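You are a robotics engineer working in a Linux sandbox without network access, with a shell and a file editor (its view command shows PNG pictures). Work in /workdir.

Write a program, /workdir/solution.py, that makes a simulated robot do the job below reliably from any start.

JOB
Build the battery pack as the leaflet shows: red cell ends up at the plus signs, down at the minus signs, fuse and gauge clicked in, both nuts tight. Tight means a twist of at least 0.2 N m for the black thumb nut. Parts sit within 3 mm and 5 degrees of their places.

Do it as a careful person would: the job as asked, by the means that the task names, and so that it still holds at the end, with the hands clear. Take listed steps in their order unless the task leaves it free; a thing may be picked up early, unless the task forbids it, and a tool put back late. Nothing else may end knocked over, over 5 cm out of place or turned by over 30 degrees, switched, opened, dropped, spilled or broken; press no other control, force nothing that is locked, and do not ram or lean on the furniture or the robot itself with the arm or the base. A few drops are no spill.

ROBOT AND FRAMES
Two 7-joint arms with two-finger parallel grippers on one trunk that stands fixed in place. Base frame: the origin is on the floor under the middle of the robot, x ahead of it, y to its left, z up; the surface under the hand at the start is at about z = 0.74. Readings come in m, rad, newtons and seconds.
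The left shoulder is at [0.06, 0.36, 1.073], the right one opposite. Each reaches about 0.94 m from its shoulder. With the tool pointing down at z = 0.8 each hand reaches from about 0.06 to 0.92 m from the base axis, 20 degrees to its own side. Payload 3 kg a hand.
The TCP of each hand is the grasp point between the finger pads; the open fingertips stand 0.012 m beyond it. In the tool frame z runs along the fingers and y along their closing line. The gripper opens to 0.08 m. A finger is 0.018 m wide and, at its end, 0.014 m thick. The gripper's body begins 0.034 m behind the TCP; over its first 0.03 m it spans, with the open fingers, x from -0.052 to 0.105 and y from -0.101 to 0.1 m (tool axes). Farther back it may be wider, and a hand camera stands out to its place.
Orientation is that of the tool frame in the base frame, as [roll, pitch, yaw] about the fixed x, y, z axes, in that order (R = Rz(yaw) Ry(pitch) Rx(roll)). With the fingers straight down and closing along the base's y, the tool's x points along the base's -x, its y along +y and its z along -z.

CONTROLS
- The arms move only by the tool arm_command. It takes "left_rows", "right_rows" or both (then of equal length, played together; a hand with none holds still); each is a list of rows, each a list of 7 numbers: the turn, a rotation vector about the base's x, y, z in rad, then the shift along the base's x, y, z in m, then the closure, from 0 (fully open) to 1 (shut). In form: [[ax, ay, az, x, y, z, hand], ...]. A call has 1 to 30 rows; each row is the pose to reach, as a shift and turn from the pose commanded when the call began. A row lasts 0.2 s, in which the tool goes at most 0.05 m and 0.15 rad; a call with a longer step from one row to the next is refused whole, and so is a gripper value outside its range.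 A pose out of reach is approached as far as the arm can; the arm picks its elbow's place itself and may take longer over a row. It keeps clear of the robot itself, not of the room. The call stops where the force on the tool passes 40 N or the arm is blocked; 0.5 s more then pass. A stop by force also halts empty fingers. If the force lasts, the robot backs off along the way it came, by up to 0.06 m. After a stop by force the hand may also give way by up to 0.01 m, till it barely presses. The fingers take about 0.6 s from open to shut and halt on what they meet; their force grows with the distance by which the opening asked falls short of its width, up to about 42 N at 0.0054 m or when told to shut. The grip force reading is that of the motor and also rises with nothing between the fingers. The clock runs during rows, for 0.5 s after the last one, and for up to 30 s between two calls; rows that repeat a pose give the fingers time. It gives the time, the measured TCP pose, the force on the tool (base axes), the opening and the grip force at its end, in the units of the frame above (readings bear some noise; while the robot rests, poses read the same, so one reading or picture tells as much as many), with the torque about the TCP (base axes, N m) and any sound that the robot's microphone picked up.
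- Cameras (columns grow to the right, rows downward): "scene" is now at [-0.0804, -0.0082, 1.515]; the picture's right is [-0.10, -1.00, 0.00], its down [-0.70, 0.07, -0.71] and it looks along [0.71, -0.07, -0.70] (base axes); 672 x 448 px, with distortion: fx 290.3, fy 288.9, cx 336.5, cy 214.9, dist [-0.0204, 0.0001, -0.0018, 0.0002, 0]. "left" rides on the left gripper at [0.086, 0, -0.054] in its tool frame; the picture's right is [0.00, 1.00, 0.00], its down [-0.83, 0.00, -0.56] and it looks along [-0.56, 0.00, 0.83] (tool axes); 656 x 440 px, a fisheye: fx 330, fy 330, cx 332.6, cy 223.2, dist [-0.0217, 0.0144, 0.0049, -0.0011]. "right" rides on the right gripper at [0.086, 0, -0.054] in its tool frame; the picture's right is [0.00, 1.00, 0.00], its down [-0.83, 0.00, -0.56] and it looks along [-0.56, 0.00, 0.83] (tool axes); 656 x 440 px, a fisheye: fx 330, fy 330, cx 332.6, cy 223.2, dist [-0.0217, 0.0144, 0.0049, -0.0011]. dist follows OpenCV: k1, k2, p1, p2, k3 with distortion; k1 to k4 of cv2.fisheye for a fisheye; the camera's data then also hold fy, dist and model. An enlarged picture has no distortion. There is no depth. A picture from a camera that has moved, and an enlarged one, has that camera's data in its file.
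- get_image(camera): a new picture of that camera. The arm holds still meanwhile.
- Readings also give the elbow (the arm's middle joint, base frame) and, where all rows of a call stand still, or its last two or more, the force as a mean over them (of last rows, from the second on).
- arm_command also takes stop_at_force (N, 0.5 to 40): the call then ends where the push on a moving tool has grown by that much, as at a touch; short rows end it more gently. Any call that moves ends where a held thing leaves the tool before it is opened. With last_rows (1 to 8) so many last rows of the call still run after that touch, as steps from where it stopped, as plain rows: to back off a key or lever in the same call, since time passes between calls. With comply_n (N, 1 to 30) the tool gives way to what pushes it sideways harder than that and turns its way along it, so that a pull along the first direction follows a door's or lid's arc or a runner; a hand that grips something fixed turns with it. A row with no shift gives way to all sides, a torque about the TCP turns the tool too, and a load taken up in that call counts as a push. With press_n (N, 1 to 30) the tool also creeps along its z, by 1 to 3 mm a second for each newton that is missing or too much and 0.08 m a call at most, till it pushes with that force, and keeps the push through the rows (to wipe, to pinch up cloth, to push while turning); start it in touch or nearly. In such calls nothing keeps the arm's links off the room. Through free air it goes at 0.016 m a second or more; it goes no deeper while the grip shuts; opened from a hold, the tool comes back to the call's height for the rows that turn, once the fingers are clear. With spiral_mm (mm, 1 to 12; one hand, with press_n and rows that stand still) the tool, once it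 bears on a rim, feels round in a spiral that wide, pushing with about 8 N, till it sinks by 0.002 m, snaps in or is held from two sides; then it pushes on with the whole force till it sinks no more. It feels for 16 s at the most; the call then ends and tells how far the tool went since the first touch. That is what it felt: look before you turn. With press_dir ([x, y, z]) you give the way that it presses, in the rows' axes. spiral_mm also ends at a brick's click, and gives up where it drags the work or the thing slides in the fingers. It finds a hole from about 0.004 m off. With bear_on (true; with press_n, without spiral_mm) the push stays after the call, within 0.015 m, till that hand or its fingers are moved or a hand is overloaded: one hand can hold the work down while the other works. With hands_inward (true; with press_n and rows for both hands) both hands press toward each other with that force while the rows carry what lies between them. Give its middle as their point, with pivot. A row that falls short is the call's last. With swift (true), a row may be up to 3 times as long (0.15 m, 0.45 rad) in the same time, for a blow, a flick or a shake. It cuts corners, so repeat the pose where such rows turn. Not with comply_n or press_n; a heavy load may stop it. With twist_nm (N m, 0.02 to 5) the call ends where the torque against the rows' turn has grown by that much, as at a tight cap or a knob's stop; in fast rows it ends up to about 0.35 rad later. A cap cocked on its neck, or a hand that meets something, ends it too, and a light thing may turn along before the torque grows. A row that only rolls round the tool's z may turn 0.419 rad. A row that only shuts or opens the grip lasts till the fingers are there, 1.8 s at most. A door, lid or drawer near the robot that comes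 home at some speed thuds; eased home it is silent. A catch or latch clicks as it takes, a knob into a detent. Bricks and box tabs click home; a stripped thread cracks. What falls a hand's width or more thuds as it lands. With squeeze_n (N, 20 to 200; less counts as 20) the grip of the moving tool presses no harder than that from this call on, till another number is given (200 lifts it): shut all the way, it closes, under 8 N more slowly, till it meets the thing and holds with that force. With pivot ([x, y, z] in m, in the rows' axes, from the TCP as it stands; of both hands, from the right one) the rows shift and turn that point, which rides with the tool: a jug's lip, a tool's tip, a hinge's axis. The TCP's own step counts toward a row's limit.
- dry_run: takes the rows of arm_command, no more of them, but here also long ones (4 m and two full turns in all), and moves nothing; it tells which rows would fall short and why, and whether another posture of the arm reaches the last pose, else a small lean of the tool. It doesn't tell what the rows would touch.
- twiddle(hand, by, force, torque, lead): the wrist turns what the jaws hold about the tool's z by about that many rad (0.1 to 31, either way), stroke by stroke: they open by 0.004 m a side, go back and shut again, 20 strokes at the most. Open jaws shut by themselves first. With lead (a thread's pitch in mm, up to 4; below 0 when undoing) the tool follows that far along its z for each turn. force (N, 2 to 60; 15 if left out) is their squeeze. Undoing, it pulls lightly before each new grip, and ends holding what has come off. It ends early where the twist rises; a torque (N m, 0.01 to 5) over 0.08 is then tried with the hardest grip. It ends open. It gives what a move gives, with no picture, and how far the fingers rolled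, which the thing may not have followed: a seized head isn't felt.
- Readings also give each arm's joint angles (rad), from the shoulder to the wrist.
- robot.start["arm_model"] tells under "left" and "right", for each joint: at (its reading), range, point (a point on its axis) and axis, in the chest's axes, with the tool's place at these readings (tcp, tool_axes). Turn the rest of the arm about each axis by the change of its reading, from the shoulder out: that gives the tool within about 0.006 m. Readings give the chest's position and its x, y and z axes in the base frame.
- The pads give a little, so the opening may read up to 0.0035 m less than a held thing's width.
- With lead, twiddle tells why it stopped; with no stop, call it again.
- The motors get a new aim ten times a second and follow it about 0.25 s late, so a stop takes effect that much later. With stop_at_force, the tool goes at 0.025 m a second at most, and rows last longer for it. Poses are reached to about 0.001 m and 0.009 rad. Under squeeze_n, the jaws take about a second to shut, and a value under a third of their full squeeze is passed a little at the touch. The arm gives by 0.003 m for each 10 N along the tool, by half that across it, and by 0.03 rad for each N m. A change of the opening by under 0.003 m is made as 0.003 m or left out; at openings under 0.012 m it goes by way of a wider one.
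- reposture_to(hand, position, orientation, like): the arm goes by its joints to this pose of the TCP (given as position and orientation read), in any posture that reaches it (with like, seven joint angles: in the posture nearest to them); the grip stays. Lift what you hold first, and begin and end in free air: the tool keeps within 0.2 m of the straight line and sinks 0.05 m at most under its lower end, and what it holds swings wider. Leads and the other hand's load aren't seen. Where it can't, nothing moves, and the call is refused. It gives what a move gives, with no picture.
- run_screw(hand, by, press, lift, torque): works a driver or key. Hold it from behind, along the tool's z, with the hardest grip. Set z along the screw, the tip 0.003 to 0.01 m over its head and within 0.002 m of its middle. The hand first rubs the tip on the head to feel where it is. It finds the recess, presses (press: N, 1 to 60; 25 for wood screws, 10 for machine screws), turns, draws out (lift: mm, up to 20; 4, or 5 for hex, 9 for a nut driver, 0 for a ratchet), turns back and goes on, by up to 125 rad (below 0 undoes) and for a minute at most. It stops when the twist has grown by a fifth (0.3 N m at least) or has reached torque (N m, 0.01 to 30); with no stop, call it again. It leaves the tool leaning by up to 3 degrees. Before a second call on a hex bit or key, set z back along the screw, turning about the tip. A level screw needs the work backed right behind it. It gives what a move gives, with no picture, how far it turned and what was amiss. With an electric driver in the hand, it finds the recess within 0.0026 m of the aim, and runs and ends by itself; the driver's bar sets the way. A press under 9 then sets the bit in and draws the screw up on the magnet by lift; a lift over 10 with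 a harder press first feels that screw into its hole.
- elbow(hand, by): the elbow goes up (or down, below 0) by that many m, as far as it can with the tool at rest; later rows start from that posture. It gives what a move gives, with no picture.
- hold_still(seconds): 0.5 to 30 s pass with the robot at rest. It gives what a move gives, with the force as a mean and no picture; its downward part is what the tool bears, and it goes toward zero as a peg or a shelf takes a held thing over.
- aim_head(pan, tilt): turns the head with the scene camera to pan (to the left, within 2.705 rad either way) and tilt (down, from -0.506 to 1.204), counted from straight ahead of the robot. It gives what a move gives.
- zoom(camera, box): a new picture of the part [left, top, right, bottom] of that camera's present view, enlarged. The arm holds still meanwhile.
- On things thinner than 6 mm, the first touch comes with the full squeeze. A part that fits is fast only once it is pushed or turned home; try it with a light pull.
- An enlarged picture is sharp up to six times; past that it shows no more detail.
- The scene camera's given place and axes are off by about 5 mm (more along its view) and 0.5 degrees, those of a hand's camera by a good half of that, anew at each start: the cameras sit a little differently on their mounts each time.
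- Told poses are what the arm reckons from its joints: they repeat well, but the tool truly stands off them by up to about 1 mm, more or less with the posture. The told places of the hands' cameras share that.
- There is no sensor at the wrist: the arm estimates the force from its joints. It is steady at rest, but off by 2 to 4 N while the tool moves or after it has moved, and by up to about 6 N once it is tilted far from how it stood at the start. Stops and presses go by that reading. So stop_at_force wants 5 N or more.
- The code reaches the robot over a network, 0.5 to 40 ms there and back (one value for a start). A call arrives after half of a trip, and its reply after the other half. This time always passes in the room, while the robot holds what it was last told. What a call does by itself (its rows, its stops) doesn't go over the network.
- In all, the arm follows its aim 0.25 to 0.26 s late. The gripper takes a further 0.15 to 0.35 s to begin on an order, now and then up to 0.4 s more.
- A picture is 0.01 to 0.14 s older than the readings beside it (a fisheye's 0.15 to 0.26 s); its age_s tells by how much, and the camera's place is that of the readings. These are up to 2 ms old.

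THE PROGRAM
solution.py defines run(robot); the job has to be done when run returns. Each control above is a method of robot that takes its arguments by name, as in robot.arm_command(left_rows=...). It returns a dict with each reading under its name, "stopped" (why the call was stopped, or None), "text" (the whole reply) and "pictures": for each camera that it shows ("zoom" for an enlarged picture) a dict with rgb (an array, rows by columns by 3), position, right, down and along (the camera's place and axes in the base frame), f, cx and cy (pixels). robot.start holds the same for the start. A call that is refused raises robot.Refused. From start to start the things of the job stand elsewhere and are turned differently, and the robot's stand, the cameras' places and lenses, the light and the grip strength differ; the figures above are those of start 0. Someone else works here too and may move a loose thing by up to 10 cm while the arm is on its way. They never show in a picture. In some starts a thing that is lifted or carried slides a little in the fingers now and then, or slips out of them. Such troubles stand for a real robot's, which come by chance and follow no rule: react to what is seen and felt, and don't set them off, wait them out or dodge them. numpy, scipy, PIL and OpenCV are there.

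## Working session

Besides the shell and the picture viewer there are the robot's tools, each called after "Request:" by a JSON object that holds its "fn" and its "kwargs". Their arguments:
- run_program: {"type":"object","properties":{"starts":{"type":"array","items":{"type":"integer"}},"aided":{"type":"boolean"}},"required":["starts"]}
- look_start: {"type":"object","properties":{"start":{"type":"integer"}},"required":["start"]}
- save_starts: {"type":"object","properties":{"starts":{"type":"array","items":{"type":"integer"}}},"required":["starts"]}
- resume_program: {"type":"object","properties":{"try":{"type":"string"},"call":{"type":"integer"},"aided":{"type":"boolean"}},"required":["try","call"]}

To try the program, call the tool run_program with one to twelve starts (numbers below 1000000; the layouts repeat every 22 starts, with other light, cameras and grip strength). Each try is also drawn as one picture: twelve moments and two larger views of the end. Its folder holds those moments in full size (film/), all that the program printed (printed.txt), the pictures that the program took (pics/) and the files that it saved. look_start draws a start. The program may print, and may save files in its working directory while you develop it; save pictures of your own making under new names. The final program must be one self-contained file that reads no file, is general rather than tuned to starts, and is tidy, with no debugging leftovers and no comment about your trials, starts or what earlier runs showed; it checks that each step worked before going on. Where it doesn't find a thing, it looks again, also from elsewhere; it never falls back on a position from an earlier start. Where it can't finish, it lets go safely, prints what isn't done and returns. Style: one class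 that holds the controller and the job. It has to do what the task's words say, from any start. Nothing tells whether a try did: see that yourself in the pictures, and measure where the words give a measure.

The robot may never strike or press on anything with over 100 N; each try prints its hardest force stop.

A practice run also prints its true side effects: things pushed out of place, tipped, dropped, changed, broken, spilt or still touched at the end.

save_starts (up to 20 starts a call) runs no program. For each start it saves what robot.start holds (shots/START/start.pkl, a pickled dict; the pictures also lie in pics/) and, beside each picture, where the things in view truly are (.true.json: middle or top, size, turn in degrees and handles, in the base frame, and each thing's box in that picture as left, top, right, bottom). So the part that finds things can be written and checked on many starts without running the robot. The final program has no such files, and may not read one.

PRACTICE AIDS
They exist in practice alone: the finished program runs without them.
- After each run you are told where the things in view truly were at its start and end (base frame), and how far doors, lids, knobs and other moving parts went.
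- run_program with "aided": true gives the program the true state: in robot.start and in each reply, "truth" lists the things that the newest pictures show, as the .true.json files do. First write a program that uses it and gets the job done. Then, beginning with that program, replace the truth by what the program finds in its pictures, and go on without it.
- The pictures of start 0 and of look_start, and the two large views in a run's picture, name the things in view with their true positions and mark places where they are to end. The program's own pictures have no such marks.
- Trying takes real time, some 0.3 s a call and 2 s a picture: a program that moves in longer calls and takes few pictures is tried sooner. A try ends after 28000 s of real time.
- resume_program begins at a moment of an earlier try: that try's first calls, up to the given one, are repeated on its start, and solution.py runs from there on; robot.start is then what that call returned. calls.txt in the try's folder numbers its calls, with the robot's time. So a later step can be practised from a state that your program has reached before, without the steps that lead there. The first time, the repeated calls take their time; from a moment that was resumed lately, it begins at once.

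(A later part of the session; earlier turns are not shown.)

```bash
cd /workdir; cat src/b_shapes.py
```

```text
# The kit, in mm. In each part's own frame x points right and y back as the leaflet shows it, z up.
POSTS = [(-62, 0), (62, 0)]
PEGS = [(-24, 0), (24, 0)]
PLUS_SLOTS = [(x, y) for x in (-36, 12) for y in (12, -12)]
MINUS_SLOTS = [(x, y) for x in (-12, 36) for y in (12, -12)]
FOAMS = [(x, y) for x in (-173, -227, -281, -335) for y in (-125, -63)]
FOAM_TOP = 22
FUSE_SOCKET, GAUGE_SOCKET, SOCKET_TOP = (-34, -10), (34, -11), 10.6
PINS = [(2.54 * k, 3) for k in range(-3, 4)] + [(-7.62, -3), (-5.08, -3)]
BLADES = [(-4.6, 0), (4.6, 0)]
MAT_TOP = 0.748
FLIPPED, ON_BACK, ON_FRONT = (pose(axes=turn(X * angle * DEG)) for angle in (180, -90, 90))

# The hand, in mm in the tool's frame; a finger as it stands when shut.
CAMERA_AXES = np.array([[0, 1, 0], [-0.83, 0, -0.56], [-0.56, 0, 0.83]])
FINGER = [np.vstack([oblong(13, 14, 12, (0, 7)), block(18, 14, -6, 9.5, (0, 7))]),
          np.vstack([oblong(18, 6, -6, (0, 11)), block(21, 15.5, -37, -27, (0, 18.75))])]
PALM = [np.vstack([oblong(34, 180, -35), oblong(42, 204, -46), oblong(64, 204, -103)]),
        block(20, 30, -78, -44, (-42, 0)), block(24, 22, -21, 1) @ CAMERA_AXES + [86, 0, -54],
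        np.vstack([oblong(9, 10, -61, (85, 0)), oblong(9, 10, -84, (28, 0))]),
        rod(100, -160, -103, sides=12), rod(150, -260, -170, sides=12)]


def make_models():
    holder = shape(
        [(block(150, 64, 0, 6, radius=4), None, None), (block(104, 56, 6, 38, radius=5), DARK, ANY),
         (block(16, 15.6, 6, 15.5, (66, -20), bevel=1), YELLOW, None)]
        + [(rod(10.9, 6, 59, at, 24), DARK, ANY) for at in POSTS]
        + [(np.vstack([rod(5.8, 59, 115, at, 24), circle(3, 117, at, 24)]), ANY, None) for at in POSTS],
        [(circle(19, 38, at), DARK) for at in PLUS_SLOTS + MINUS_SLOTS]
        + [(upright(oblong(17.2, 17.3, 0, (x, 23.8), 2), -28), mix)
           for slots, mix in ((PLUS_SLOTS, RED), (MINUS_SLOTS, LIGHT)) for x, _ in slots[::2]])
    mat = shape([(block(768, 329, -8, 0, (0, -25), 8), None, None)],
                [(oblong(762.7, 323.4, 0, (0, -25), 6), YELLOW), (oblong(757.8, 317.8, 0, (0, -25), 4), BLUE)],
                spacing=10)
    stands = shape([(block(31, 13, 0, 10, (168, -37)), WARM, None), (block(35, 15, 0, 10, (235, -37)), WARM, None)]
                   + [(block(6.3, 40, 0, 8, (x, -120)), WARM, None) for x in (191, 281)])
    foam = shape([(block(27.8, 27.8, 0, FOAM_TOP, radius=3), WARM, LIGHT)], [(circle(19.5, FOAM_TOP), DARK)],
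                 spacing=1.5)
    cell = shape([(np.vstack([rod(18.25, -31.8, 31.8), rod(17.1, -32.4, 32.4)]), TEAL, None)],
                 [(circle(15.2, 32.4), RED), (circle(7.6, 32.5, sides=16), BLUE), (circle(14, -32.4)[::-1], RED)],
                 [(circle(18.26, 25.4), Z, RED), (circle(18.26, 19.4), -Z, RED)])
    frame = shape(
        [(block(144, 54, 0, 10, radius=4.7), ANY, LIGHT)] + [(rod(14, 10, 21, at, 24), ANY, None) for at in POSTS]
        + [(np.vstack([block(7, 7, 10, 17.5, at), oblong(4, 4, 20.2, at)]), ANY, None) for at in PEGS],
        [(circle(19.6, 10, at), ANY) for at in PLUS_SLOTS + MINUS_SLOTS]
        + [(circle(7, 21, at, 16), DARK) for at in POSTS])
    link = shape([(block(43, 43, 0, 1.5, radius=6), WARM, None), (block(18, 18, 1.5, 9.5, radius=2), ANY, ANY)],
                 [(oblong(7.7, 7.7, 9.5), DARK)], spacing=1.5)
    board = shape(
        [(block(140, 50, 0, 1.6, radius=3), GREEN, None), (block(22, 30, 1.6, 14.6), ANY, None),
         (block(24, 11.1, 1.6, SOCKET_TOP, FUSE_SOCKET, 1), DARK, ANY),
         (block(28, 13, 1.6, SOCKET_TOP, GAUGE_SOCKET, 1), DARK, ANY)],
        [(circle(14.1, 1.6, at), WARM) for at in POSTS] + [(circle(6.9, 1.6, at, 16), BLUE) for at in POSTS]
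        + [(oblong(5.9, 1.4, SOCKET_TOP, np.add(FUSE_SOCKET, at)), DARK) for at in BLADES]
        + [(oblong(1.4, 1.4, SOCKET_TOP, np.add(GAUGE_SOCKET, at)), DARK) for at in PINS])
    fuse = shape([(block(18.2, 4.4, 0, 10.1, bevel=0.5), BLUE, None), (block(19, 5.2, 9.7, 12.4, bevel=0.5), BLUE, None)]
                 + [(block(5.2, 0.7, -6.9, 0, at), ANY, None) for at in BLADES], spacing=0.8)
    gauge = shape([(block(28, 13, 0, 12.9, bevel=1), DARK, None)]
                  + [(block(0.8, 0.8, -6.9, 0, at), ANY, None) for at in PINS],
                  [(oblong(3.9, 8, 13.1, (5 * k - 10, 0)), mix)
                   for k, mix in enumerate((RED, WARM, GREEN, GREEN, GREEN))], spacing=1.2)
    hood = shape([(block(148, 58, 0, 32, radius=4), YELLOW, ANY)],
                 [(circle(6.8, 32, at, 16), DARK) for at in POSTS]
                 + [(oblong(55.8, 29.8, 32, (-16, 0)), DARK), (oblong(29.6, 13.7, 32, (34, -11), 1.5), DARK)])
    nut = shape([(rod(25.2, 5, 17), DARK, ANY), (rod(16, 0, 5), None, None)], [(circle(14.8, 17), DARK)], spacing=1.5)
    lean = turn(X * 62 * DEG).T
    leaflet = shape([(np.vstack([oblong(420, 297, 0, (0, 148.5)) @ lean, oblong(420, 170, -2, (0, 86))]), LIGHT, None)],
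                    [(oblong(133, 52.5, 0.1, (127.5, 45.8), 3) @ lean, YELLOW),
                     (oblong(50, 26.5, 0.1, (113, 44.8)) @ lean, DARK)], spacing=6)
    return dict(leaflet=leaflet, holder=holder, mat=mat, stands=stands, foam=foam, cell=cell, frame=frame, link=link, board=board,
                fuse=fuse, gauge=gauge, hood=hood, nut=nut)


def pinches(point, closing, width, leans, cost=0.0, up=Z, lifts=(0,)):
    """Ways to hold a part, as (tool frame in the part's frame, width, cost).

    The pads close along closing, centred over point, their lowest corners level with it or lifts higher."""
    result = []
    for lift in lifts:
        for lean in np.multiply(leans, DEG):
            for across in (closing, -closing):
                along = turn(across * lean) @ -up
                sine, cosine = abs(np.sin(lean)), abs(np.cos(lean))
                depth = max(9 * cosine + 6.5 * sine, 6.5 * cosine + 9 * sine)
                centre = np.add(point, up * (depth + lift)) - 3 * along
                result.append((pose(centre * MM, np.stack([np.cross(across, along), across, along], 1)), width * MM,
                               cost + 0.3 * lift + 0.4 * (lean / (30 * DEG)) ** 2))
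    return result


def make_kinds():
    """For each kind of part: how many there are, its symmetry, the ways it rests, its colour and its grips."""
    leans = (0, 7, -7, 14, -14, 22, -22, 30, -30, 38, -38, 46, -46)
    steep = (0, 15, -15, 30, -30, 40, -40, 45, -45, 50, -50)
    level = [pose()]
    return dict(
        hood=dict(count=1, turns=1, rests=level, colour=((0.5, 0.5, -1), 0.8, 0.4), grips=[
            grip for x in (0, 20, -20, 38, -38, 55, -55) for grip in pinches((x, 0, 18), Y, 58, leans, abs(x) / 50)]),
        board=dict(count=1, turns=1, rests=level, colour=((-0.6, 1, -0.4), 0.14, 0.25), grips=(
            pinches((0, 0, 3.5), Y, 30, leans) + pinches((0, 6, 5), X, 22, leans, 2)
            + [grip for x in (30, -30, 50, -50) for grip in pinches((x, 0, -3), Y, 50, leans, 2 + abs(x) / 50)])),
        frame=dict(count=1, turns=2, rests=level, colour=((1, 0, 0), 0.3, 0.35), grips=(
            [grip for x in (0, 20, 40, 58) for grip in pinches((x, 0, 2.5), Y, 54, leans, x / 50)]
            + [grip for closing in (X, Y) for grip in pinches((24, 0, 11), closing, 7, leans, 3)])),
        cell=dict(count=8, turns=24, rests=[pose(), FLIPPED], colour=((-1, 1, 0), 0.2, 0.1), grips=[
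            grip for up in (Z, -Z) for lean in leans
            for grip in pinches(up * (21 - abs(lean) / 12), Y, 18.25, [lean], up=up)[:1]]),
        link=dict(count=2, turns=4, rests=level, colour=((1, 0, -1), 0.6, 0.35),
                  grips=pinches((0, 0, 2.7), Y, 18, leans, lifts=(0, 2))[::2]),
        fuse=dict(count=1, turns=2, rests=[ON_FRONT, ON_BACK], colour=((-1, 0, 1), 0.25, 0.25), grips=[
            grip for up in (Y, -Y) for grip in pinches(10 * Z - 1.7 * up, X, 18.6, steep, up=up)]),
        nut=dict(count=2, turns=24, rests=level, colour=((0, -0.5, -0.5), 0.45, 0.5), grips=pinches((0, 0, 4), Y, 25.2, leans)[::2]),
        gauge=dict(count=1, turns=1, rests=[ON_FRONT], colour=((0, -0.5, -0.5), 0.45, 0.5), grips=(
            [grip for up in (Y, -Y) for grip in pinches(13 * Z - 5 * up, X, 28, steep, up=up, lifts=(0, 2, 4))]
            + pinches((0, 0, 3), Y, 13, leans))))
```

```bash
cd /workdir; cat src/c_robot.py
```

```text
class PackBuilder:
    """Finds the kit with the hand cameras, plans grips round what stands in the way, and builds the pack."""

    SIDES = {"left": 1, "right": -1}
    CORNER, CELLS = np.array([0.2, -0.95]), (1050, 1700)    # the relief's corner, and its cells of 1 mm

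    def __init__(self, robot):
        self.robot, self.now = robot, robot.start
        self.models, self.kinds = make_models(), make_kinds()
        self.finger = shape([(solid, ANY, None) for solid in FINGER])
        self.palm = shape([(solid, ANY, None) for solid in PALM[:1]], spacing=50)
        self.finger_skin = skin([solid * MM for solid in FINGER], 4.5 * MM)
        self.palm_skin = np.vstack([skin([solid * MM for solid in PALM[:4]], 10 * MM),
                                    skin([solid * MM for solid in PALM[4:]], 25 * MM)])
        for kind, facts in self.kinds.items():
            self.prepare(kind, facts)
        self.aim = {hand: self.tool(hand) for hand in self.SIDES}
        self.closure = dict.fromkeys(self.SIDES, 0.0)
        self.lens = {hand: robot.start["pictures"][hand] for hand in self.SIDES}
        self.mount = {hand: inverse(self.tool(hand)) @ self.told_pose(self.lens[hand]) for hand in self.SIDES}
        self.skew = {hand: pose() for hand in self.SIDES}
        self.posture = {hand: robot.start[hand + "_joint angles"] for hand in self.SIDES}
        self.held = dict.fromkeys(self.SIDES)
        self.holder, self.scenery, self.parts, self.mat_colour = None, [], [], {}

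    def prepare(self, kind, facts):
        """Keeps the grips in which the hand clears the part itself."""
        model, kept = self.models[kind], []
        for grip in facts.pop("grips"):
            points = carry(grip[0], self.palm_skin)
            if all(((points @ planes[:, :3].T + planes[:, 3]).max(1) > 3 * MM).all() for planes in model["planes"]):
                kept.append(grip)
        facts["grips"], facts["widths"], facts["costs"] = (np.array(column) for column in zip(*kept))
        facts["spins"] = spun(np.arange(facts["turns"]) * 360 / facts["turns"])
        facts["skin"] = skin([corners[::1 + len(corners) // 24] for corners in model["corners"]], 10 * MM)
        facts["middle"] = (model["extent"].min(0) + model["extent"].max(0)) / 2
        facts["radius"] = np.linalg.norm(model["extent"] - facts["middle"], axis=1).max()

    # ------------------------------------------------------------ the robot

    def call(self, control, **arguments):
        reply = getattr(self.robot, control)(**arguments)
        if "left_position" in reply:
            self.now = reply
        return reply

    def tool(self, hand):
        return pose(self.now[hand + "_position"], Rotation.from_euler("xyz", self.now[hand + "_orientation"]).as_matrix())

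    def opening(self, hand):
        return self.now[hand + "_width"]

    def shoulder(self, hand):
        return np.array([0.06, 0.36 * self.SIDES[hand], 1.073])

    def rows(self, hand, poses):
        start = self.aim[hand]
        return [[*map(float, turn_of(goal[:3, :3] @ start[:3, :3].T)), *map(float, goal[:3, 3] - start[:3, 3]),
                 self.closure[hand]] for goal in poses]

    def play(self, hand, poses, **options):
        """Takes the tool through these poses, one a row; returns why it was stopped, or None."""
        poses = list(poses)
        while poses:
            turned = np.linalg.norm(turn_of(np.array(poses[:30])[:, :3, :3] @ self.aim[hand][:3, :3].T), axis=1)
            count = max(1, np.argmax(np.append(turned > 2.8, True)))
            reply = self.call("arm_command", **{hand + "_rows": self.rows(hand, poses[:count])}, **options)
            self.aim[hand], poses = poses[count - 1], poses[count:]
            miss = inverse(self.aim[hand]) @ self.tool(hand)
            if reply["stopped"] or np.linalg.norm(miss[:3, 3]) > 4 * MM or np.linalg.norm(turn_of(miss)) > 0.04:
                self.aim[hand] = self.tool(hand)
            if reply["stopped"]:
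                return reply["stopped"]
        return None

    def straight(self, start, goal, step=0.04):
        """The poses of a straight move."""
        shift, angle = goal[:3, 3] - start[:3, 3], turn_of(goal[:3, :3] @ start[:3, :3].T)
        count = int(max(np.linalg.norm(shift) / step, np.linalg.norm(angle) / 0.13)) + 1
        shares = np.arange(1, count + 1)[:, None] / count
        return list(pose(start[:3, 3] + shares * shift, turn(shares * angle) @ start[:3, :3]))

    def glide(self, hand, goal, step=0.04, rest=0, **options):
        return self.play(hand, self.straight(self.aim[hand], goal, step) + [goal] * rest, **options)

    def set_jaws(self, hand, opening):
        self.closure[hand] = float(np.clip(1 - opening / 0.08, 0, 1))
        self.play(hand, [self.aim[hand]])

    @staticmethod
    def told_pose(picture):
        left, _, right = np.linalg.svd(np.array([picture["right"], picture["down"], picture["along"]]).T)
        return pose(picture["position"], left @ right)

    def eye(self, hand, tools):
        return tools @ self.mount[hand] @ self.skew[hand]

    def snap(self, hand, point, radius):
        """An undistorted picture of what lies within radius of point."""
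        lens, local = self.lens[hand], carry(inverse(self.eye(hand, self.tool(hand))), point)
        size = np.array(lens["rgb"].shape[1::-1], float)
        centre = [lens["cx"], lens["cy"]] + lens["f"] * unit(local[:2]) * np.arccos(unit(local)[2])
        half = np.clip(lens["f"] * np.arctan(radius / np.linalg.norm(local)), 45, size[1] / 2 - 1)
        centre = np.clip(centre, half, size - half)
        picture = self.call("zoom", camera=hand, box=[*map(float, centre - half), *map(float, centre + half)])
        return self.view_of(hand, picture["pictures"]["zoom"])

    def view_of(self, hand, picture):
        told, tool = self.told_pose(picture), self.tool(hand)
        fingers = [(self.finger, tool @ side @ pose(Y * self.opening(hand) / 2)) for side in spun([0, 180])]
        return dict(hand=hand, told=told, pose=told @ self.skew[hand], tool=tool, f=picture["f"],
                    centre=np.array([picture["cx"], picture["cy"]]), screens=fingers + [(self.palm, tool)],
                    log=np.log(picture["rgb"].astype(np.float32) + 12))

    # ------------------------------------------------------------ reach and clearance

    def strain(self, hand, tools, margin=6 * MM):
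        """How ill the arm takes each of these tool poses with its elbow up; infinite if it can't."""
        along = tools[:, :3, 2]
        flange = tools[:, :3, 3] - 0.207 * along - self.shoulder(hand)
        offset = 0 * along
        for _ in range(4):
            wrist = flange - 0.088 * offset
            span, outward = np.linalg.norm(wrist, axis=1), unit(wrist * [1, 1, 0])
            pitch = (np.arccos(np.clip((span ** 2 + 0.0476) / (0.7856 * span), -1, 1))
                     - np.arcsin(wrist[:, 2] / span) + 0.2116)
            forearm = outward * np.cos(pitch)[:, None] - np.outer(np.sin(pitch), Z)
            normal, hinge = np.cross(Z, outward), np.cross(forearm, along)
            bend = (hinge * normal).sum(1)
            hinge = unit(hinge * np.sign(bend)[:, None] + 0.15 * normal)
            offset = unit(np.cross(along, hinge))
        spare = 0.7194 - np.linalg.norm(flange - 0.088 * offset, axis=1)
        roll = np.arccos(np.clip((hinge * normal).sum(1), -1, 1))
        twist = np.arctan2(-(offset * tools[:, :3, 1]).sum(1), -(offset * tools[:, :3, 0]).sum(1))
        twist = wrapped(twist + self.SIDES[hand] * 45 * DEG)
        cost = (np.maximum(0, (22 * MM - spare) / (16 * MM)) ** 2 + 0.5 * (roll / (60 * DEG)) ** 2
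                + 0.3 * (twist / (150 * DEG)) ** 4)
        return np.where((spare > margin) & (bend > -0.3) & (roll < 70 * DEG) & (abs(twist) < 152 * DEG), cost, np.inf)

    def raise_relief(self, heights, model, place):
        """Raises the heights to the top of a model."""
        for corners in model["corners"]:
            corners = carry(place, corners)
            planes = np.unique(ConvexHull(corners).equations.round(5), axis=0)
            planes[:, 3] -= 0.5 * MM * np.linalg.norm(planes[:, :2], axis=1)
            low = np.clip((corners[:, :2].min(0) - self.CORNER) / MM - 1, 0, self.CELLS).astype(int)
            high = np.clip((corners[:, :2].max(0) - self.CORNER) / MM + 3, 0, self.CELLS).astype(int)
            x, y = (self.CORNER[k] + MM * np.arange(low[k], high[k]) for k in (0, 1))
            top, bottom = np.full((len(x), len(y)), np.inf), np.full((len(x), len(y)), -np.inf)
            for a, b, c, d in planes:
                level = -(a * x[:, None] + b * y + d) / (c if abs(c) > 1e-6 else 1e-6)
                top, bottom = (top, np.maximum(bottom, level)) if c < -1e-6 else (np.minimum(top, level), bottom)
            patch = heights[low[0]:high[0], low[1]:high[1]]
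            patch[:] = np.maximum(patch, np.where(top >= bottom, np.minimum(top, corners[:, 2].max()), 0))

    def relief(self, without=(), extra=()):
        """Maps of the height of all that stands on the table, widened by nothing, 1, 5 and 14 mm."""
        heights = self.ground.copy()
        for model, place in [(self.models[part["kind"]], part["place"]) for part in self.parts
                             if not any(part is other for other in without)] + list(extra):
            self.raise_relief(heights, model, place)
        return {reach: cv2.dilate(heights, cv2.getStructuringElement(cv2.MORPH_ELLIPSE, (2 * reach + 1,) * 2))
                for reach in (0, 1, 5, 14)}

    def height(self, heights, points):
        index = np.clip((points[..., :2] - self.CORNER) / MM + 0.5, 0, np.subtract(self.CELLS, 1)).astype(int)
        return heights[index[..., 0], index[..., 1]]

    def gap(self, heights, frames, points):
        """For each frame, the least height of these points in it over a map."""
        world = carry(frames, points)
        return (world[..., 2] - self.height(heights, world)).min(-1)

    def finger_points(self, openings):
        one = self.finger_skin + np.multiply.outer(openings, Y / 2)[..., None, :]
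        return np.concatenate([one, one * [1, -1, 1]], -2)

    def crowding(self, relief, tools, openings):
        """How near the hand comes to things at each of these poses; infinite if it touches them."""
        fingers = self.finger_points(np.broadcast_to(openings, len(tools)))
        free = (self.gap(relief[1], tools, fingers) > 0.2 * MM) & (self.gap(relief[5], tools, self.palm_skin) > 2 * MM)
        cost = np.full(len(tools), np.inf)
        if free.any():
            cost[free] = (0.7 * (self.gap(relief[5], tools[free], fingers[free]) < 0)
                          + 0.5 * (self.gap(relief[14], tools[free], self.palm_skin) < 6 * MM))
        return cost

    # ------------------------------------------------------------ moving through the room

    def route(self, hand, goal, relief, opening, start=None):
        """Poses that lead up from the start, over all that is in the way and down to the goal; None if none do."""
        start = self.aim[hand] if start is None else start
        points = np.vstack([self.finger_points(opening), self.palm_skin])
        if self.held[hand]:
            part, grip = self.held[hand]
            points = np.vstack([points, carry(inverse(grip), self.kinds[part["kind"]]["skin"])])
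        swings, yaws = zip(*map(swing_and_yaw, (start, goal)))
        middles = [np.arctan2(*(end[:3, 3] - self.shoulder(hand))[1::-1]) - self.SIDES[hand] * 45 * DEG
                   for end in (start, goal)]
        yaws = [middle + wrapped(yaw - middle) for yaw, middle in zip(yaws, middles)]
        share = np.linspace(0, 1, 61)
        bump = np.minimum(1, 4 * np.minimum(share, 1 - share))
        near = np.linalg.norm(goal[:2, 3] - start[:2, 3]) < 0.05 and abs(yaws[1] - yaws[0]) < 0.5
        for pull, righting in ((0, 0), (0.04, 0), (0.09, 0), (0.09, 0.7), (0.16, 0), (0.16, 0.7), (0.25, 0.7)):
            places = start[:3, 3] + np.outer(share, goal[:3, 3] - start[:3, 3])
            places += (pull * bump)[:, None] * unit((self.shoulder(hand) - places) * [1, 0.5, 0])
            swing = (swings[0] + np.outer(share, swings[1] - swings[0])) * (1 - righting * bump)[:, None]
            path = pose(places, attitude(swing, yaws[0] + share * (yaws[1] - yaws[0])))
            lift = 10 * MM - self.gap(relief[14], path, points)
            if not near:
                lift = np.maximum(lift, MAT_TOP + 0.075 - carry(path, points)[..., 2].min(1))
            path[:, 2, 3] = self.envelope(share, places[:, 2] + np.maximum(lift, 0))
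            if path[:, 2, 3].max() < max(start[2, 3], goal[2, 3], 0.97) + 0.03 \
                    and np.isfinite(self.strain(hand, path[2:-2], 2 * MM)).all():
                steps = np.maximum(np.linalg.norm(np.diff(path[:, :3, 3], axis=0), axis=1) / 0.042, np.linalg.norm(
                    turn_of(path[1:, :3, :3] @ path[:-1, :3, :3].transpose(0, 2, 1)), axis=1) / 0.13)
                length = np.append(0, np.cumsum(steps + 1e-6))
                marks = np.interp(np.linspace(0, length[-1], int(length[-1]) + 2)[1:], length, np.arange(61))
                index = np.minimum(marks.astype(int), 59)
                over = [nudged(path[k], (mark - k) * np.append(path[k + 1, :3, 3] - path[k, :3, 3], turn_of(
                    path[k + 1, :3, :3] @ path[k, :3, :3].T))) for k, mark in zip(index, marks)]
                up = self.straight(start, path[0]) + [path[0]] if path[0, 2, 3] > start[2, 3] + MM else []
                down = [path[-1]] + self.straight(path[-1], goal) if path[-1, 2, 3] > goal[2, 3] + MM else []
                return up + over + down
        return None

    @staticmethod
    def envelope(share, heights):
        """The lowest arch that lies over all the heights."""
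        hull = ConvexHull(np.stack([np.append(share, [0, 1]), np.append(heights, [0, 0])], 1))
        index = np.sort(hull.vertices[hull.vertices < len(share)])
        return np.interp(share, share[index], heights[index])

    def home(self, hand):
        return pose((0.42, 0.42 * self.SIDES[hand], 1.03), DOWN)

    def travel(self, hand, goal, opening=None):
        """Moves a hand, and what it holds, to a pose in free air; the other hand gets out of the way first."""
        other = "left" if hand == "right" else "right"
        if np.linalg.norm(goal - self.home(hand)) > 1e-6 and np.linalg.norm(self.aim[other] - self.home(other)) > 0.02:
            self.travel(other, self.home(other))
        relief = self.relief([self.held[hand][0]] if self.held[hand] else [])
        widest = max(self.opening(hand), opening or 0)
        poses = self.route(hand, goal, relief, widest)
        if poses is None:
            legs = [self.route(hand, self.home(hand), relief, widest),
                    self.route(hand, goal, relief, widest, self.home(hand))]
            if None in legs:
                raise RuntimeError(f"no way for the {hand} hand")
            poses = legs[0] + legs[1]
        if opening is not None:
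            self.closure[hand] = float(np.clip(1 - opening / 0.08, 0, 1))
        stop = self.play(hand, poses + [goal] * 2)
        if stop:
            raise RuntimeError(f"the {hand} hand was stopped on its way: {stop}")
        if np.linalg.norm(self.aim[hand] - goal) > 1e-6:
            raise RuntimeError(f"the {hand} hand fell short")

    def viewpoints(self, hand, point, distance, relief):
        """Tool poses from which the hand's camera looks at a point, with their costs."""
        yaw, pitch = (grid.ravel() for grid in np.meshgrid(np.arange(-180, 180, 15) * DEG,
                                                           np.arange(-24, 33, 8) * DEG))
        tools = pose(axes=turn(np.outer(yaw, Z)) @ turn(np.outer(-pitch, Y)) @ DOWN)
        eyes = self.eye(hand, tools)
        tools = shifted(tools, point - distance * unit(eyes[:, :3, 2] - 0.12 * eyes[:, :3, 1]) - eyes[:, :3, 3])
        cost = self.strain(hand, tools, 10 * MM)
        points = np.vstack([self.finger_points(0.08), self.palm_skin])
        cost[self.gap(relief[14], tools, points) < 15 * MM] = np.inf
        turned = np.linalg.norm(turn_of(tools[:, :3, :3] @ self.aim[hand][:3, :3].T), axis=1)
        return tools, cost + 0.15 * turned

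    def look_from(self, hand, point, radius, distance, sight):
        """A picture of a point, seen as nearly along sight as the arm allows; None if it can't be seen."""
        tools, cost = self.viewpoints(hand, point, distance, self.relief())
        cost += 6 * np.linalg.norm(unit(point - self.eye(hand, tools)[:, :3, 3]) - unit(np.array(sight)), axis=1)
        if not np.isfinite(cost.min()):
            return None
        self.travel(hand, tools[cost.argmin()], 0.08)
        return self.snap(hand, point, radius)
```

```bash
cd /workdir; cat src/d_vision.py; cat src/e_survey.py
```

```text
    # ------------------------------------------------------------ fitting models to pictures

    @staticmethod
    def pixels(view, points):
        local = carry(inverse(view["pose"]), points)
        return local[..., :2] / np.maximum(local[..., 2:], 1e-3) * view["f"] + view["centre"]

    @staticmethod
    def crossings(planes, eye, points):
        """Where the rays from the eye (0) through the points (1) enter and leave a convex solid."""
        slope = (points - eye) @ planes[:, :3].T
        reach = -(planes[:, :3] @ eye + planes[:, 3] + 0.06 * MM) / np.where(abs(slope) < 1e-12, 1e-12, slope)
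        return (np.where(slope <= -1e-12, reach, -np.inf).max(1),
                np.where(slope > -1e-12, reach, np.inf).min(1))

    def outline(self, model, place, view, others=(), least=0.0):
        """The model's edge samples that the view shows, with their pixels, normals and colour mixes.

        Details narrower than least, or than a few pixels, are left out."""
        eye = carry(inverse(place), view["pose"][:3, 3])
        scale = view["f"] / np.linalg.norm(eye)
        sight = unit(eye - model["point"])
        one, two = (sight * model["face1"]).sum(1), (sight * model["face2"]).sum(1)
        on_rim = (one * two <= 0) & (model["rim"] >= 0)
        mix = np.where(on_rim, model["rim"], np.where(np.minimum(one, two) > 0.2, model["crease"], -1))
        index = np.flatnonzero((mix >= 0) & (model["girth"] > max(least, 3 / scale)))
        points, mix, shown = model["point"][index], mix[index], np.ones(len(index), bool)
        for planes in model["planes"]:
            enter, leave = self.crossings(planes, eye, points)
            shown &= (enter >= leave) | (enter >= 1) | (leave <= 0)
            mix[(enter < leave) & (enter >= 1) & on_rim[index]] = ANY
        world, own = carry(place, points), shown.copy()
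        for other, where in [*others, *view["screens"]]:
            back = inverse(where)
            for planes in other["planes"]:
                enter, leave = self.crossings(planes, carry(back, view["pose"][:3, 3]), carry(back, world))
                shown &= (enter >= leave) | (enter >= 0.99) | (leave <= 0)
        pixel = self.pixels(view, world)
        along = self.pixels(view, carry(place, points + MM * model["tangent"][index])) - pixel
        outward = self.pixels(view, carry(place, points + 0.1 * MM * unit(model["out"][index]))) - pixel
        normal = unit(along[:, ::-1] * [1, -1])
        normal *= np.sign((normal * outward).sum(1))[:, None]
        shown &= ((pixel > 3) & (pixel < np.array(view["log"].shape[1::-1]) - 4)).all(1)
        weight = model["weight"][index] * np.minimum(1, np.linalg.norm(along, axis=1) / (scale * MM))
        return dict(point=points[shown], pixel=pixel[shown], normal=normal[shown], mix=mix[shown],
                    weight=weight[shown], scale=scale, seen=weight[shown].sum() / (weight[own].sum() + 1e-9))

    @staticmethod
    def seek_edges(view, line, reach):
        """Adds to each sample the three best edges within reach pixels along its normal."""
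        steps = np.arange(-int(reach) - 3, int(reach) + 4)
        along = line["normal"][:, ::-1] * [1, -1]
        profile = 0
        for aside in (-1.5, 0, 1.5):
            at = ((line["pixel"] + aside * along)[:, None] + steps[:, None] * line["normal"][:, None])
            at = at.astype(np.float32)
            profile = profile + cv2.remap(view["log"], at[..., 0], at[..., 1], cv2.INTER_LINEAR,
                                          borderMode=cv2.BORDER_REPLICATE) / 3
        fall = -ndimage.gaussian_filter1d(profile, 1.0, axis=1, order=1, mode="nearest")
        plain = np.linalg.norm(ndimage.gaussian_filter1d(np.exp(profile), 1.0, axis=1, order=1, mode="nearest"),
                               axis=2)
        strength = np.where((line["mix"] == ANY)[:, None], 0.6 * np.linalg.norm(fall, axis=2),
                            np.einsum("nsc,nc->ns", fall, MIXES[line["mix"]]))
        peak = np.zeros_like(strength)
        peak[:, 2:-2] = np.where((strength >= ndimage.maximum_filter1d(strength, 3, axis=1))
                                 & (strength > 0.02), strength, 0)[:, 2:-2]
        rows = np.arange(len(peak))[:, None]
        best = np.argsort(-peak, axis=1)[:, :3]
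        value = peak[rows, best]
        best = np.clip(best, 2, len(steps) - 3)
        best += np.argmax([plain[rows, best + k] for k in (-1, 0, 1)], axis=0) - 1
        before, here, after = (plain[rows, best + k] for k in (-1, 0, 1))
        offset = np.clip(0.5 * (after - before) / np.maximum(2 * here - before - after, 1e-6), -1, 1)
        line["found"] = np.where(value > 0.25 * value[:, :1], steps[best] + offset, np.inf)
        line["trust"] = np.minimum(1, value / 0.06)

    def adjust(self, scene, spread, reaches, start=None):
        """Finds the numbers for which the (model, place, view, others) of scene(numbers) match their pictures.

        spread tells how far each number may be from zero, reaches how far edges are sought in each round.
        Returns the numbers and the share of the expected edges that was found."""
        numbers = np.zeros(len(spread)) if start is None else np.array(start, float)
        share = 0.0
        for reach in reaches:
            lines = [self.outline(*sight, least=0.7 * reach) for sight in scene(numbers)]
            used = [k for k, line in enumerate(lines) if len(line["point"]) > 3]
            if not used:
                return numbers, 0.0
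            for k, sight in enumerate(scene(numbers)):
                if k in used:
                    self.seek_edges(sight[2], lines[k], max(2.5, reach * lines[k]["scale"]))
            found, trust, weight = (np.concatenate([lines[k][name] for k in used])
                                    for name in ("found", "trust", "weight"))
            scale = np.concatenate([np.full(len(lines[k]["point"]), lines[k]["scale"]) for k in used])

            def offsets(values):
                sights = scene(values)
                return np.concatenate([((self.pixels(sights[k][2], carry(sights[k][1], lines[k]["point"]))
                                         - lines[k]["pixel"]) * lines[k]["normal"]).sum(1) for k in used])

            origin = numbers
            slopes = np.stack([offsets(origin + 1e-5 * axis) / 1e-5 for axis in np.eye(len(spread))], 1)
            rows = np.arange(len(found))
            for tightness in (1.2, 1.0, 0.8, 0.6, 0.5):
                limit = np.maximum(1.6, tightness * reach * scale)
                misses = np.clip(found - (slopes @ (numbers - origin))[:, None], -1e3, 1e3)
                votes = trust * np.maximum(0, 1 - (misses / limit[:, None]) ** 2) ** 2
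                choice = votes.argmax(1)
                miss, vote = misses[rows, choice], votes[rows, choice]
                weighted = slopes.T * (vote * weight / (0.6 * limit) ** 2)
                numbers = numbers + np.linalg.solve(weighted @ slopes + np.diag(1 / np.square(spread)),
                                                    weighted @ miss - numbers / np.square(spread))
            share = (vote * weight).sum() / weight.sum()
        return numbers, share

    def fit(self, model, place, views, others=(), spread=(8, 8, 2, 3, 3, 10), reach=3, about=None, finest=0.3):
        """Refines a model's place from pictures; spread is in mm and degrees, reach in mm.

        Returns the place with the share of the model's edges that was found."""
        reaches = [r * MM for r in (6, 4, 3, 2, 1.4, 1, 0.6, 0.4, 0.3) if finest <= r <= reach]
        change, share = self.adjust(
            lambda values: [(model, nudged(place, values, about), view, others) for view in views],
            spreads(spread), reaches)
        return nudged(place, change, about), share

    def search(self, model, rest, view, spots, yaws, blur, others=()):
        """Scores a model at each spot by the picture's edges; returns the scores and the best place at each."""
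        scale = view["f"] / np.linalg.norm(spots.mean(0) - view["pose"][:3, 3])
        sigma = max(0.8, blur * scale)
        smooth = cv2.GaussianBlur(view["log"], (0, 0), sigma)
        slopes = np.stack([cv2.Sobel(smooth, cv2.CV_32F, *axis) for axis in ((1, 0), (0, 1))], 2) * sigma / 8
        size = np.array(smooth.shape[1::-1])
        scores, places = np.zeros(len(spots)), pose(spots)
        tiles = np.unique((spots[:, :2] - spots[:, :2].min(0)) // 0.07, axis=0, return_inverse=True)[1].ravel()
        for tile in range(tiles.max() + 1):
            index = np.flatnonzero(tiles == tile)
            middle = spots[index].mean(0)
            for turned in spun(yaws) @ rest:
                line = self.outline(model, shifted(turned, middle), view, others, 2 * blur)
                if line["weight"].sum() < 6:
                    continue
                total = np.cumsum(line["weight"])
                some = np.searchsorted(total, np.linspace(0, total[-1], 91)[:-1] + 1e-6)
                pixel = self.pixels(view, spots[index, None] + carry(turned, line["point"][some]))
                column, row = np.clip(pixel + 0.5, 0, size - 1).astype(int).transpose(2, 0, 1)
                fall = -np.einsum("snkc,nk->snc", slopes[row, column], line["normal"][some])
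                strength = np.where(line["mix"][some] == ANY, 0.4 * np.linalg.norm(fall, axis=2),
                                    np.einsum("snc,nc->sn", fall, MIXES[line["mix"][some]]))
                score = np.tanh(strength / 0.12).mean(1)
                better = score > scores[index]
                scores[index[better]] = score[better]
                places[index[better], :3, :3] = turned[:3, :3]
        return scores, places

    # ------------------------------------------------------------ finding the kit

    def spot(self, x, y, z=0.0):
        """A frame at this place, given in mm in the holder's frame."""
        return self.holder @ pose(np.multiply((x, y, z), MM))

    def lay_out(self):
        """Sets the things that stay in place by the holder's place, and maps their heights."""
        self.scenery = [(self.models[name], self.holder) for name in ("holder", "stands")]
        self.scenery += [(self.models["foam"], self.spot(*at)) for at in FOAMS]
        self.floor = np.full(self.CELLS, self.holder[2, 3] - 8 * MM, np.float32)
        self.raise_relief(self.floor, self.models["mat"], self.holder)
        self.ground = self.floor.copy()
        for model, place in self.scenery + [self.leaflet]:
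            self.raise_relief(self.ground, model, place)

    def find_holder(self):
        self.ground = np.full(self.CELLS, MAT_TOP + 0.12, np.float32)
        model = self.models["holder"]
        for hand, x, y in (("right", 0.75, -0.05), ("left", 0.75, 0.15), ("right", 0.75, -0.3), ("right", 0.55, 0)):
            self.travel(hand, pose((x - 0.19, y, 1.05), DOWN), 0.08)
            view = self.snap(hand, np.array([x, y, MAT_TOP]), 0.3)
            grid = np.mgrid[x - 0.18:x + 0.18:0.003, y - 0.24:y + 0.24:0.003, MAT_TOP:1].reshape(3, -1).T
            scores, places = self.search(model, pose(), view, grid, [-90], 2 * MM)
            place, share = self.fit(model, places[scores.argmax()], [view], spread=(8, 8, 5, 0.5, 0.5, 5), reach=6)
            if share > 0.55:
                self.holder = place
                self.leaflet = (shape([(np.vstack([oblong(600, 200, 0, (0, 250)), oblong(600, 150, 320, (0, 275))]),
                                        ANY, None)], spacing=50), shifted(place, -8 * MM * Z))
                return self.lay_out()
        raise RuntimeError("the holder was not found")

    def calibrate(self, hand):
        """Finds how the hand's camera truly sits, from pictures of the holder all round."""
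        model, centre, seen = self.models["holder"], pose(0.05 * Z), []
        for sight in [(1, 0, -0.8), (0.3, 1, -1), (0, 0, -1), (0.3, -1, -1)][::-self.SIDES[hand]]:
            view = self.look_from(hand, self.spot(0, 0, 45)[:3, 3], 0.1, 0.24, sight)
            if view:
                place, _ = self.fit(model, self.holder, [view], spread=(8, 8, 8, 1, 1, 2), reach=6)
                place, share = self.fit(model, place, [view], spread=(4, 4, 4, 1, 1, 1), reach=4)
                if share > 0.6:
                    seen.append((view["told"], inverse(view["pose"]) @ place @ centre))
        if len(seen) < 2:
            raise RuntimeError(f"the {hand} camera does not show the holder")
        square = shifted(spun(-90), (*self.holder[:2, 3], MAT_TOP))

        def misses(values):
            back, skew = inverse(nudged(square, values[:6]) @ centre), nudged(pose(), values[6:])
            errors = [back @ told @ skew @ found for told, found in seen]
            return np.concatenate([np.append(error[:3, 3] / (0.3 * MM), turn_of(error) / (0.1 * DEG)) for error in errors]
                                  + [values / spreads((10, 10, 0.5, 0.05, 0.05, 0.1, 2.5, 2.5, 2.5, 0.3, 0.3, 0.3))])

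        values = least_squares(misses, np.zeros(12), loss="soft_l1", f_scale=2, x_scale=MM).x
        self.holder, self.skew[hand] = nudged(square, values[:6]), nudged(pose(), values[6:])
        self.lay_out()

    def find_leaflet(self, views):
        """Finds the card that stands behind the mat, so that the hands can keep off it."""
        model, best = self.models["leaflet"], 0.5
        spots = carry(self.holder, np.mgrid[-150:150:4, 140:260:4, -6:-5].reshape(3, -1).T * MM)
        for view in views:
            scores, places = self.search(model, spun(-90), view, spots, np.arange(-14, 15, 2), 3 * MM)
            place, share = self.fit(model, places[scores.argmax()], views, spread=(8, 8, 1, 1, 1, 3), reach=6)
            if share > best:
                best, self.leaflet = share, (model, place)
        self.lay_out()

    def colour_at(self, view, points):
        pixel = self.pixels(view, points).reshape(-1, 1, 2).astype(np.float32)
        return cv2.remap(view["log"], pixel, None, cv2.INTER_LINEAR, borderValue=(np.nan,) * 3).reshape(-1, 3)

    def tinted(self, view, kind):
        """The picture's pixels that have a part's colour, judged against the mat's."""
        colours = self.colour_at(view, carry(self.holder, np.mgrid[-370:370:6, -180:130:6, 0:1].reshape(3, -1).T * MM))
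        colours = colours[np.isfinite(colours[:, 0])]
        if len(colours) > 1000 or view["hand"] not in self.mat_colour:
            self.mat_colour[view["hand"]] = np.median(colours, 0)
        mix, least, _ = self.kinds[kind]["colour"]
        return ((view["log"] - self.mat_colour[view["hand"]]) @ np.float32(mix) > least).astype(np.float32)

    def footprint(self, view, items):
        """The picture's pixels that these (model, place) cover."""
        mask = np.zeros(view["log"].shape[:2], np.uint8)
        for model, place in items:
            for corners in model["corners"]:
                points = carry(place, corners)
                if carry(inverse(view["pose"]), points)[:, 2].min() > 0.01:
                    cv2.fillConvexPoly(mask, cv2.convexHull(self.pixels(view, points).round().astype(np.int32)), 1)
        return mask

    def around(self, point, but=None, reach=0.17):
        """The (model, place) of the things near a point."""
        items = self.scenery + [(self.models[part["kind"]], part["place"]) for part in self.parts if part is not but]
        return [item for item in items if np.linalg.norm(item[1][:2, 3] - point[:2]) < reach]

    def guesses(self, kind, view):
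        """Places at which a picture may show a part of this kind."""
        model, facts, guesses = self.models[kind], self.kinds[kind], []
        known = [(self.models[part["kind"]], part["place"]) for part in self.parts]
        mask = self.tinted(view, kind) * (1 - self.footprint(view, view["screens"] + known + self.scenery[:1]))
        step = 4 * MM if facts["radius"] > 0.05 else 2 * MM
        eye = view["pose"][:3, 3]
        grid = np.mgrid[eye[0] - 0.4:eye[0] + 0.4:step, eye[1] - 0.4:eye[1] + 0.4:step, 0:1].reshape(3, -1).T
        grid = grid[(carry(inverse(self.holder), grid)[:, 1] > -0.23) & (self.height(self.ground, grid) < MAT_TOP + 0.03)]
        grid[:, 2] = self.height(self.floor, grid)
        for rest in facts["rests"]:
            extent = carry(rest, model["extent"])
            spots, width = grid - extent[:, 2].min() * Z, np.ptp(extent, axis=0)[:2].min()
            dense = cv2.blur(mask, (int(width * view["f"] / (eye[2] - MAT_TOP)) + 1,) * 2)
            pixel = self.pixels(view, spots + carry(rest, facts["middle"])[2] * Z)
            spots = spots[ndimage.map_coordinates(dense, pixel.T[::-1], order=0) > facts["colour"][2]]
            if not len(spots):
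                continue
            arc = 360 / facts["turns"] if abs(rest[2, 2]) > 0.5 else 360
            yaws = [0] if arc < 20 else np.arange(0, arc, min(12, 1.5 * step / facts["radius"] / DEG))
            scores, places = self.search(model, rest, view, spots, yaws, 0.6 * step, known)
            for _ in range(facts["count"] + 2):
                if scores.max() < 0.25:
                    break
                place = places[scores.argmax()]
                guesses.append(place)
                if kind in ("hood", "board"):
                    guesses.append(place @ spun(180))
                scores[np.linalg.norm(spots - place[:3, 3], axis=1) < 0.6 * width] = 0
        return guesses

    def examine(self, kind, place, views, but=None, reach=4):
        """Fits a part that is at rest to the pictures; returns its place and how well it matches."""
        model, facts = self.models[kind], self.kinds[kind]
        others = self.around(place[:3, 3], but)
        small = facts["radius"] < 0.05 and len(views) == 1
        tilt = 0.05 if small else 5
        yaw = 0.01 if facts["turns"] > 4 and abs(place[2, 2]) > 0.9 else 8
        place, share = self.fit(model, place, views, others, (6, 6, 0.05 if small else 3, tilt, tilt, yaw), reach,
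                                finest=1 if kind == "nut" else 0.3)
        inside = [self.footprint(view, [(model, place)]) * (1 - self.footprint(view, others + view["screens"]))
                  for view in views]
        fill = sum((self.tinted(view, kind) * mask).sum() for view, mask in zip(views, inside)) / (
            1 + sum(mask.sum() for mask in inside))
        seen = max(self.outline(model, place, view, others)["seen"] for view in views)
        return place, share * min(1, fill / facts["colour"][2]) * min(1, 0.4 + 0.7 * seen) * (seen > 0.3)

    def clashes(self, kind, place, but=None):
        """Whether a part at this place would lie inside another thing."""
        points = carry(place, np.vstack([self.kinds[kind]["skin"], self.kinds[kind]["middle"]]))
        for model, where in self.around(place[:3, 3], but):
            local = carry(inverse(where), points)
            if model is not self.models["foam"] and any(
                    ((local @ planes[:, :3].T + planes[:, 3]).max(1) < -2 * MM).any() for planes in model["planes"]):
                return True
        return any(part["kind"] == kind and np.linalg.norm(part["place"][:3, 3] - place[:3, 3]) < 0.015
                   for part in self.parts if part is not but)

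    def missing(self):
        return [kind for kind, facts in self.kinds.items()
                if sum(part["kind"] == kind for part in self.parts) < facts["count"]]

    def scan(self, views):
        """Adds the missing parts that these pictures show."""
        for kind in self.missing():
            doubtful = []
            for view in sorted(views, key=lambda view: -self.tinted(view, kind).sum()):
                if kind in self.missing():
                    reach = 6 if self.kinds[kind]["radius"] > 0.05 else 3
                    doubtful += [(*self.examine(kind, guess, [view], reach=reach), view)
                                 for guess in self.guesses(kind, view)]
                    self.admit(kind, doubtful, 0.8)
            self.admit(kind, [(*self.examine(kind, place, [view], reach=2), view) for place, match, view in doubtful
                              if match > 0.4 and kind in self.missing()], 0.58)

    def admit(self, kind, findings, least):
        for place, match, view in sorted(findings, key=lambda finding: -finding[1]):
            if match > least and kind in self.missing() and not self.clashes(kind, place):
                self.parts.append(dict(kind=kind, place=place, built=False, match=match))
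        self.note_guesses(kind, findings)

    def note_guesses(self, kind, found):
        pass
```

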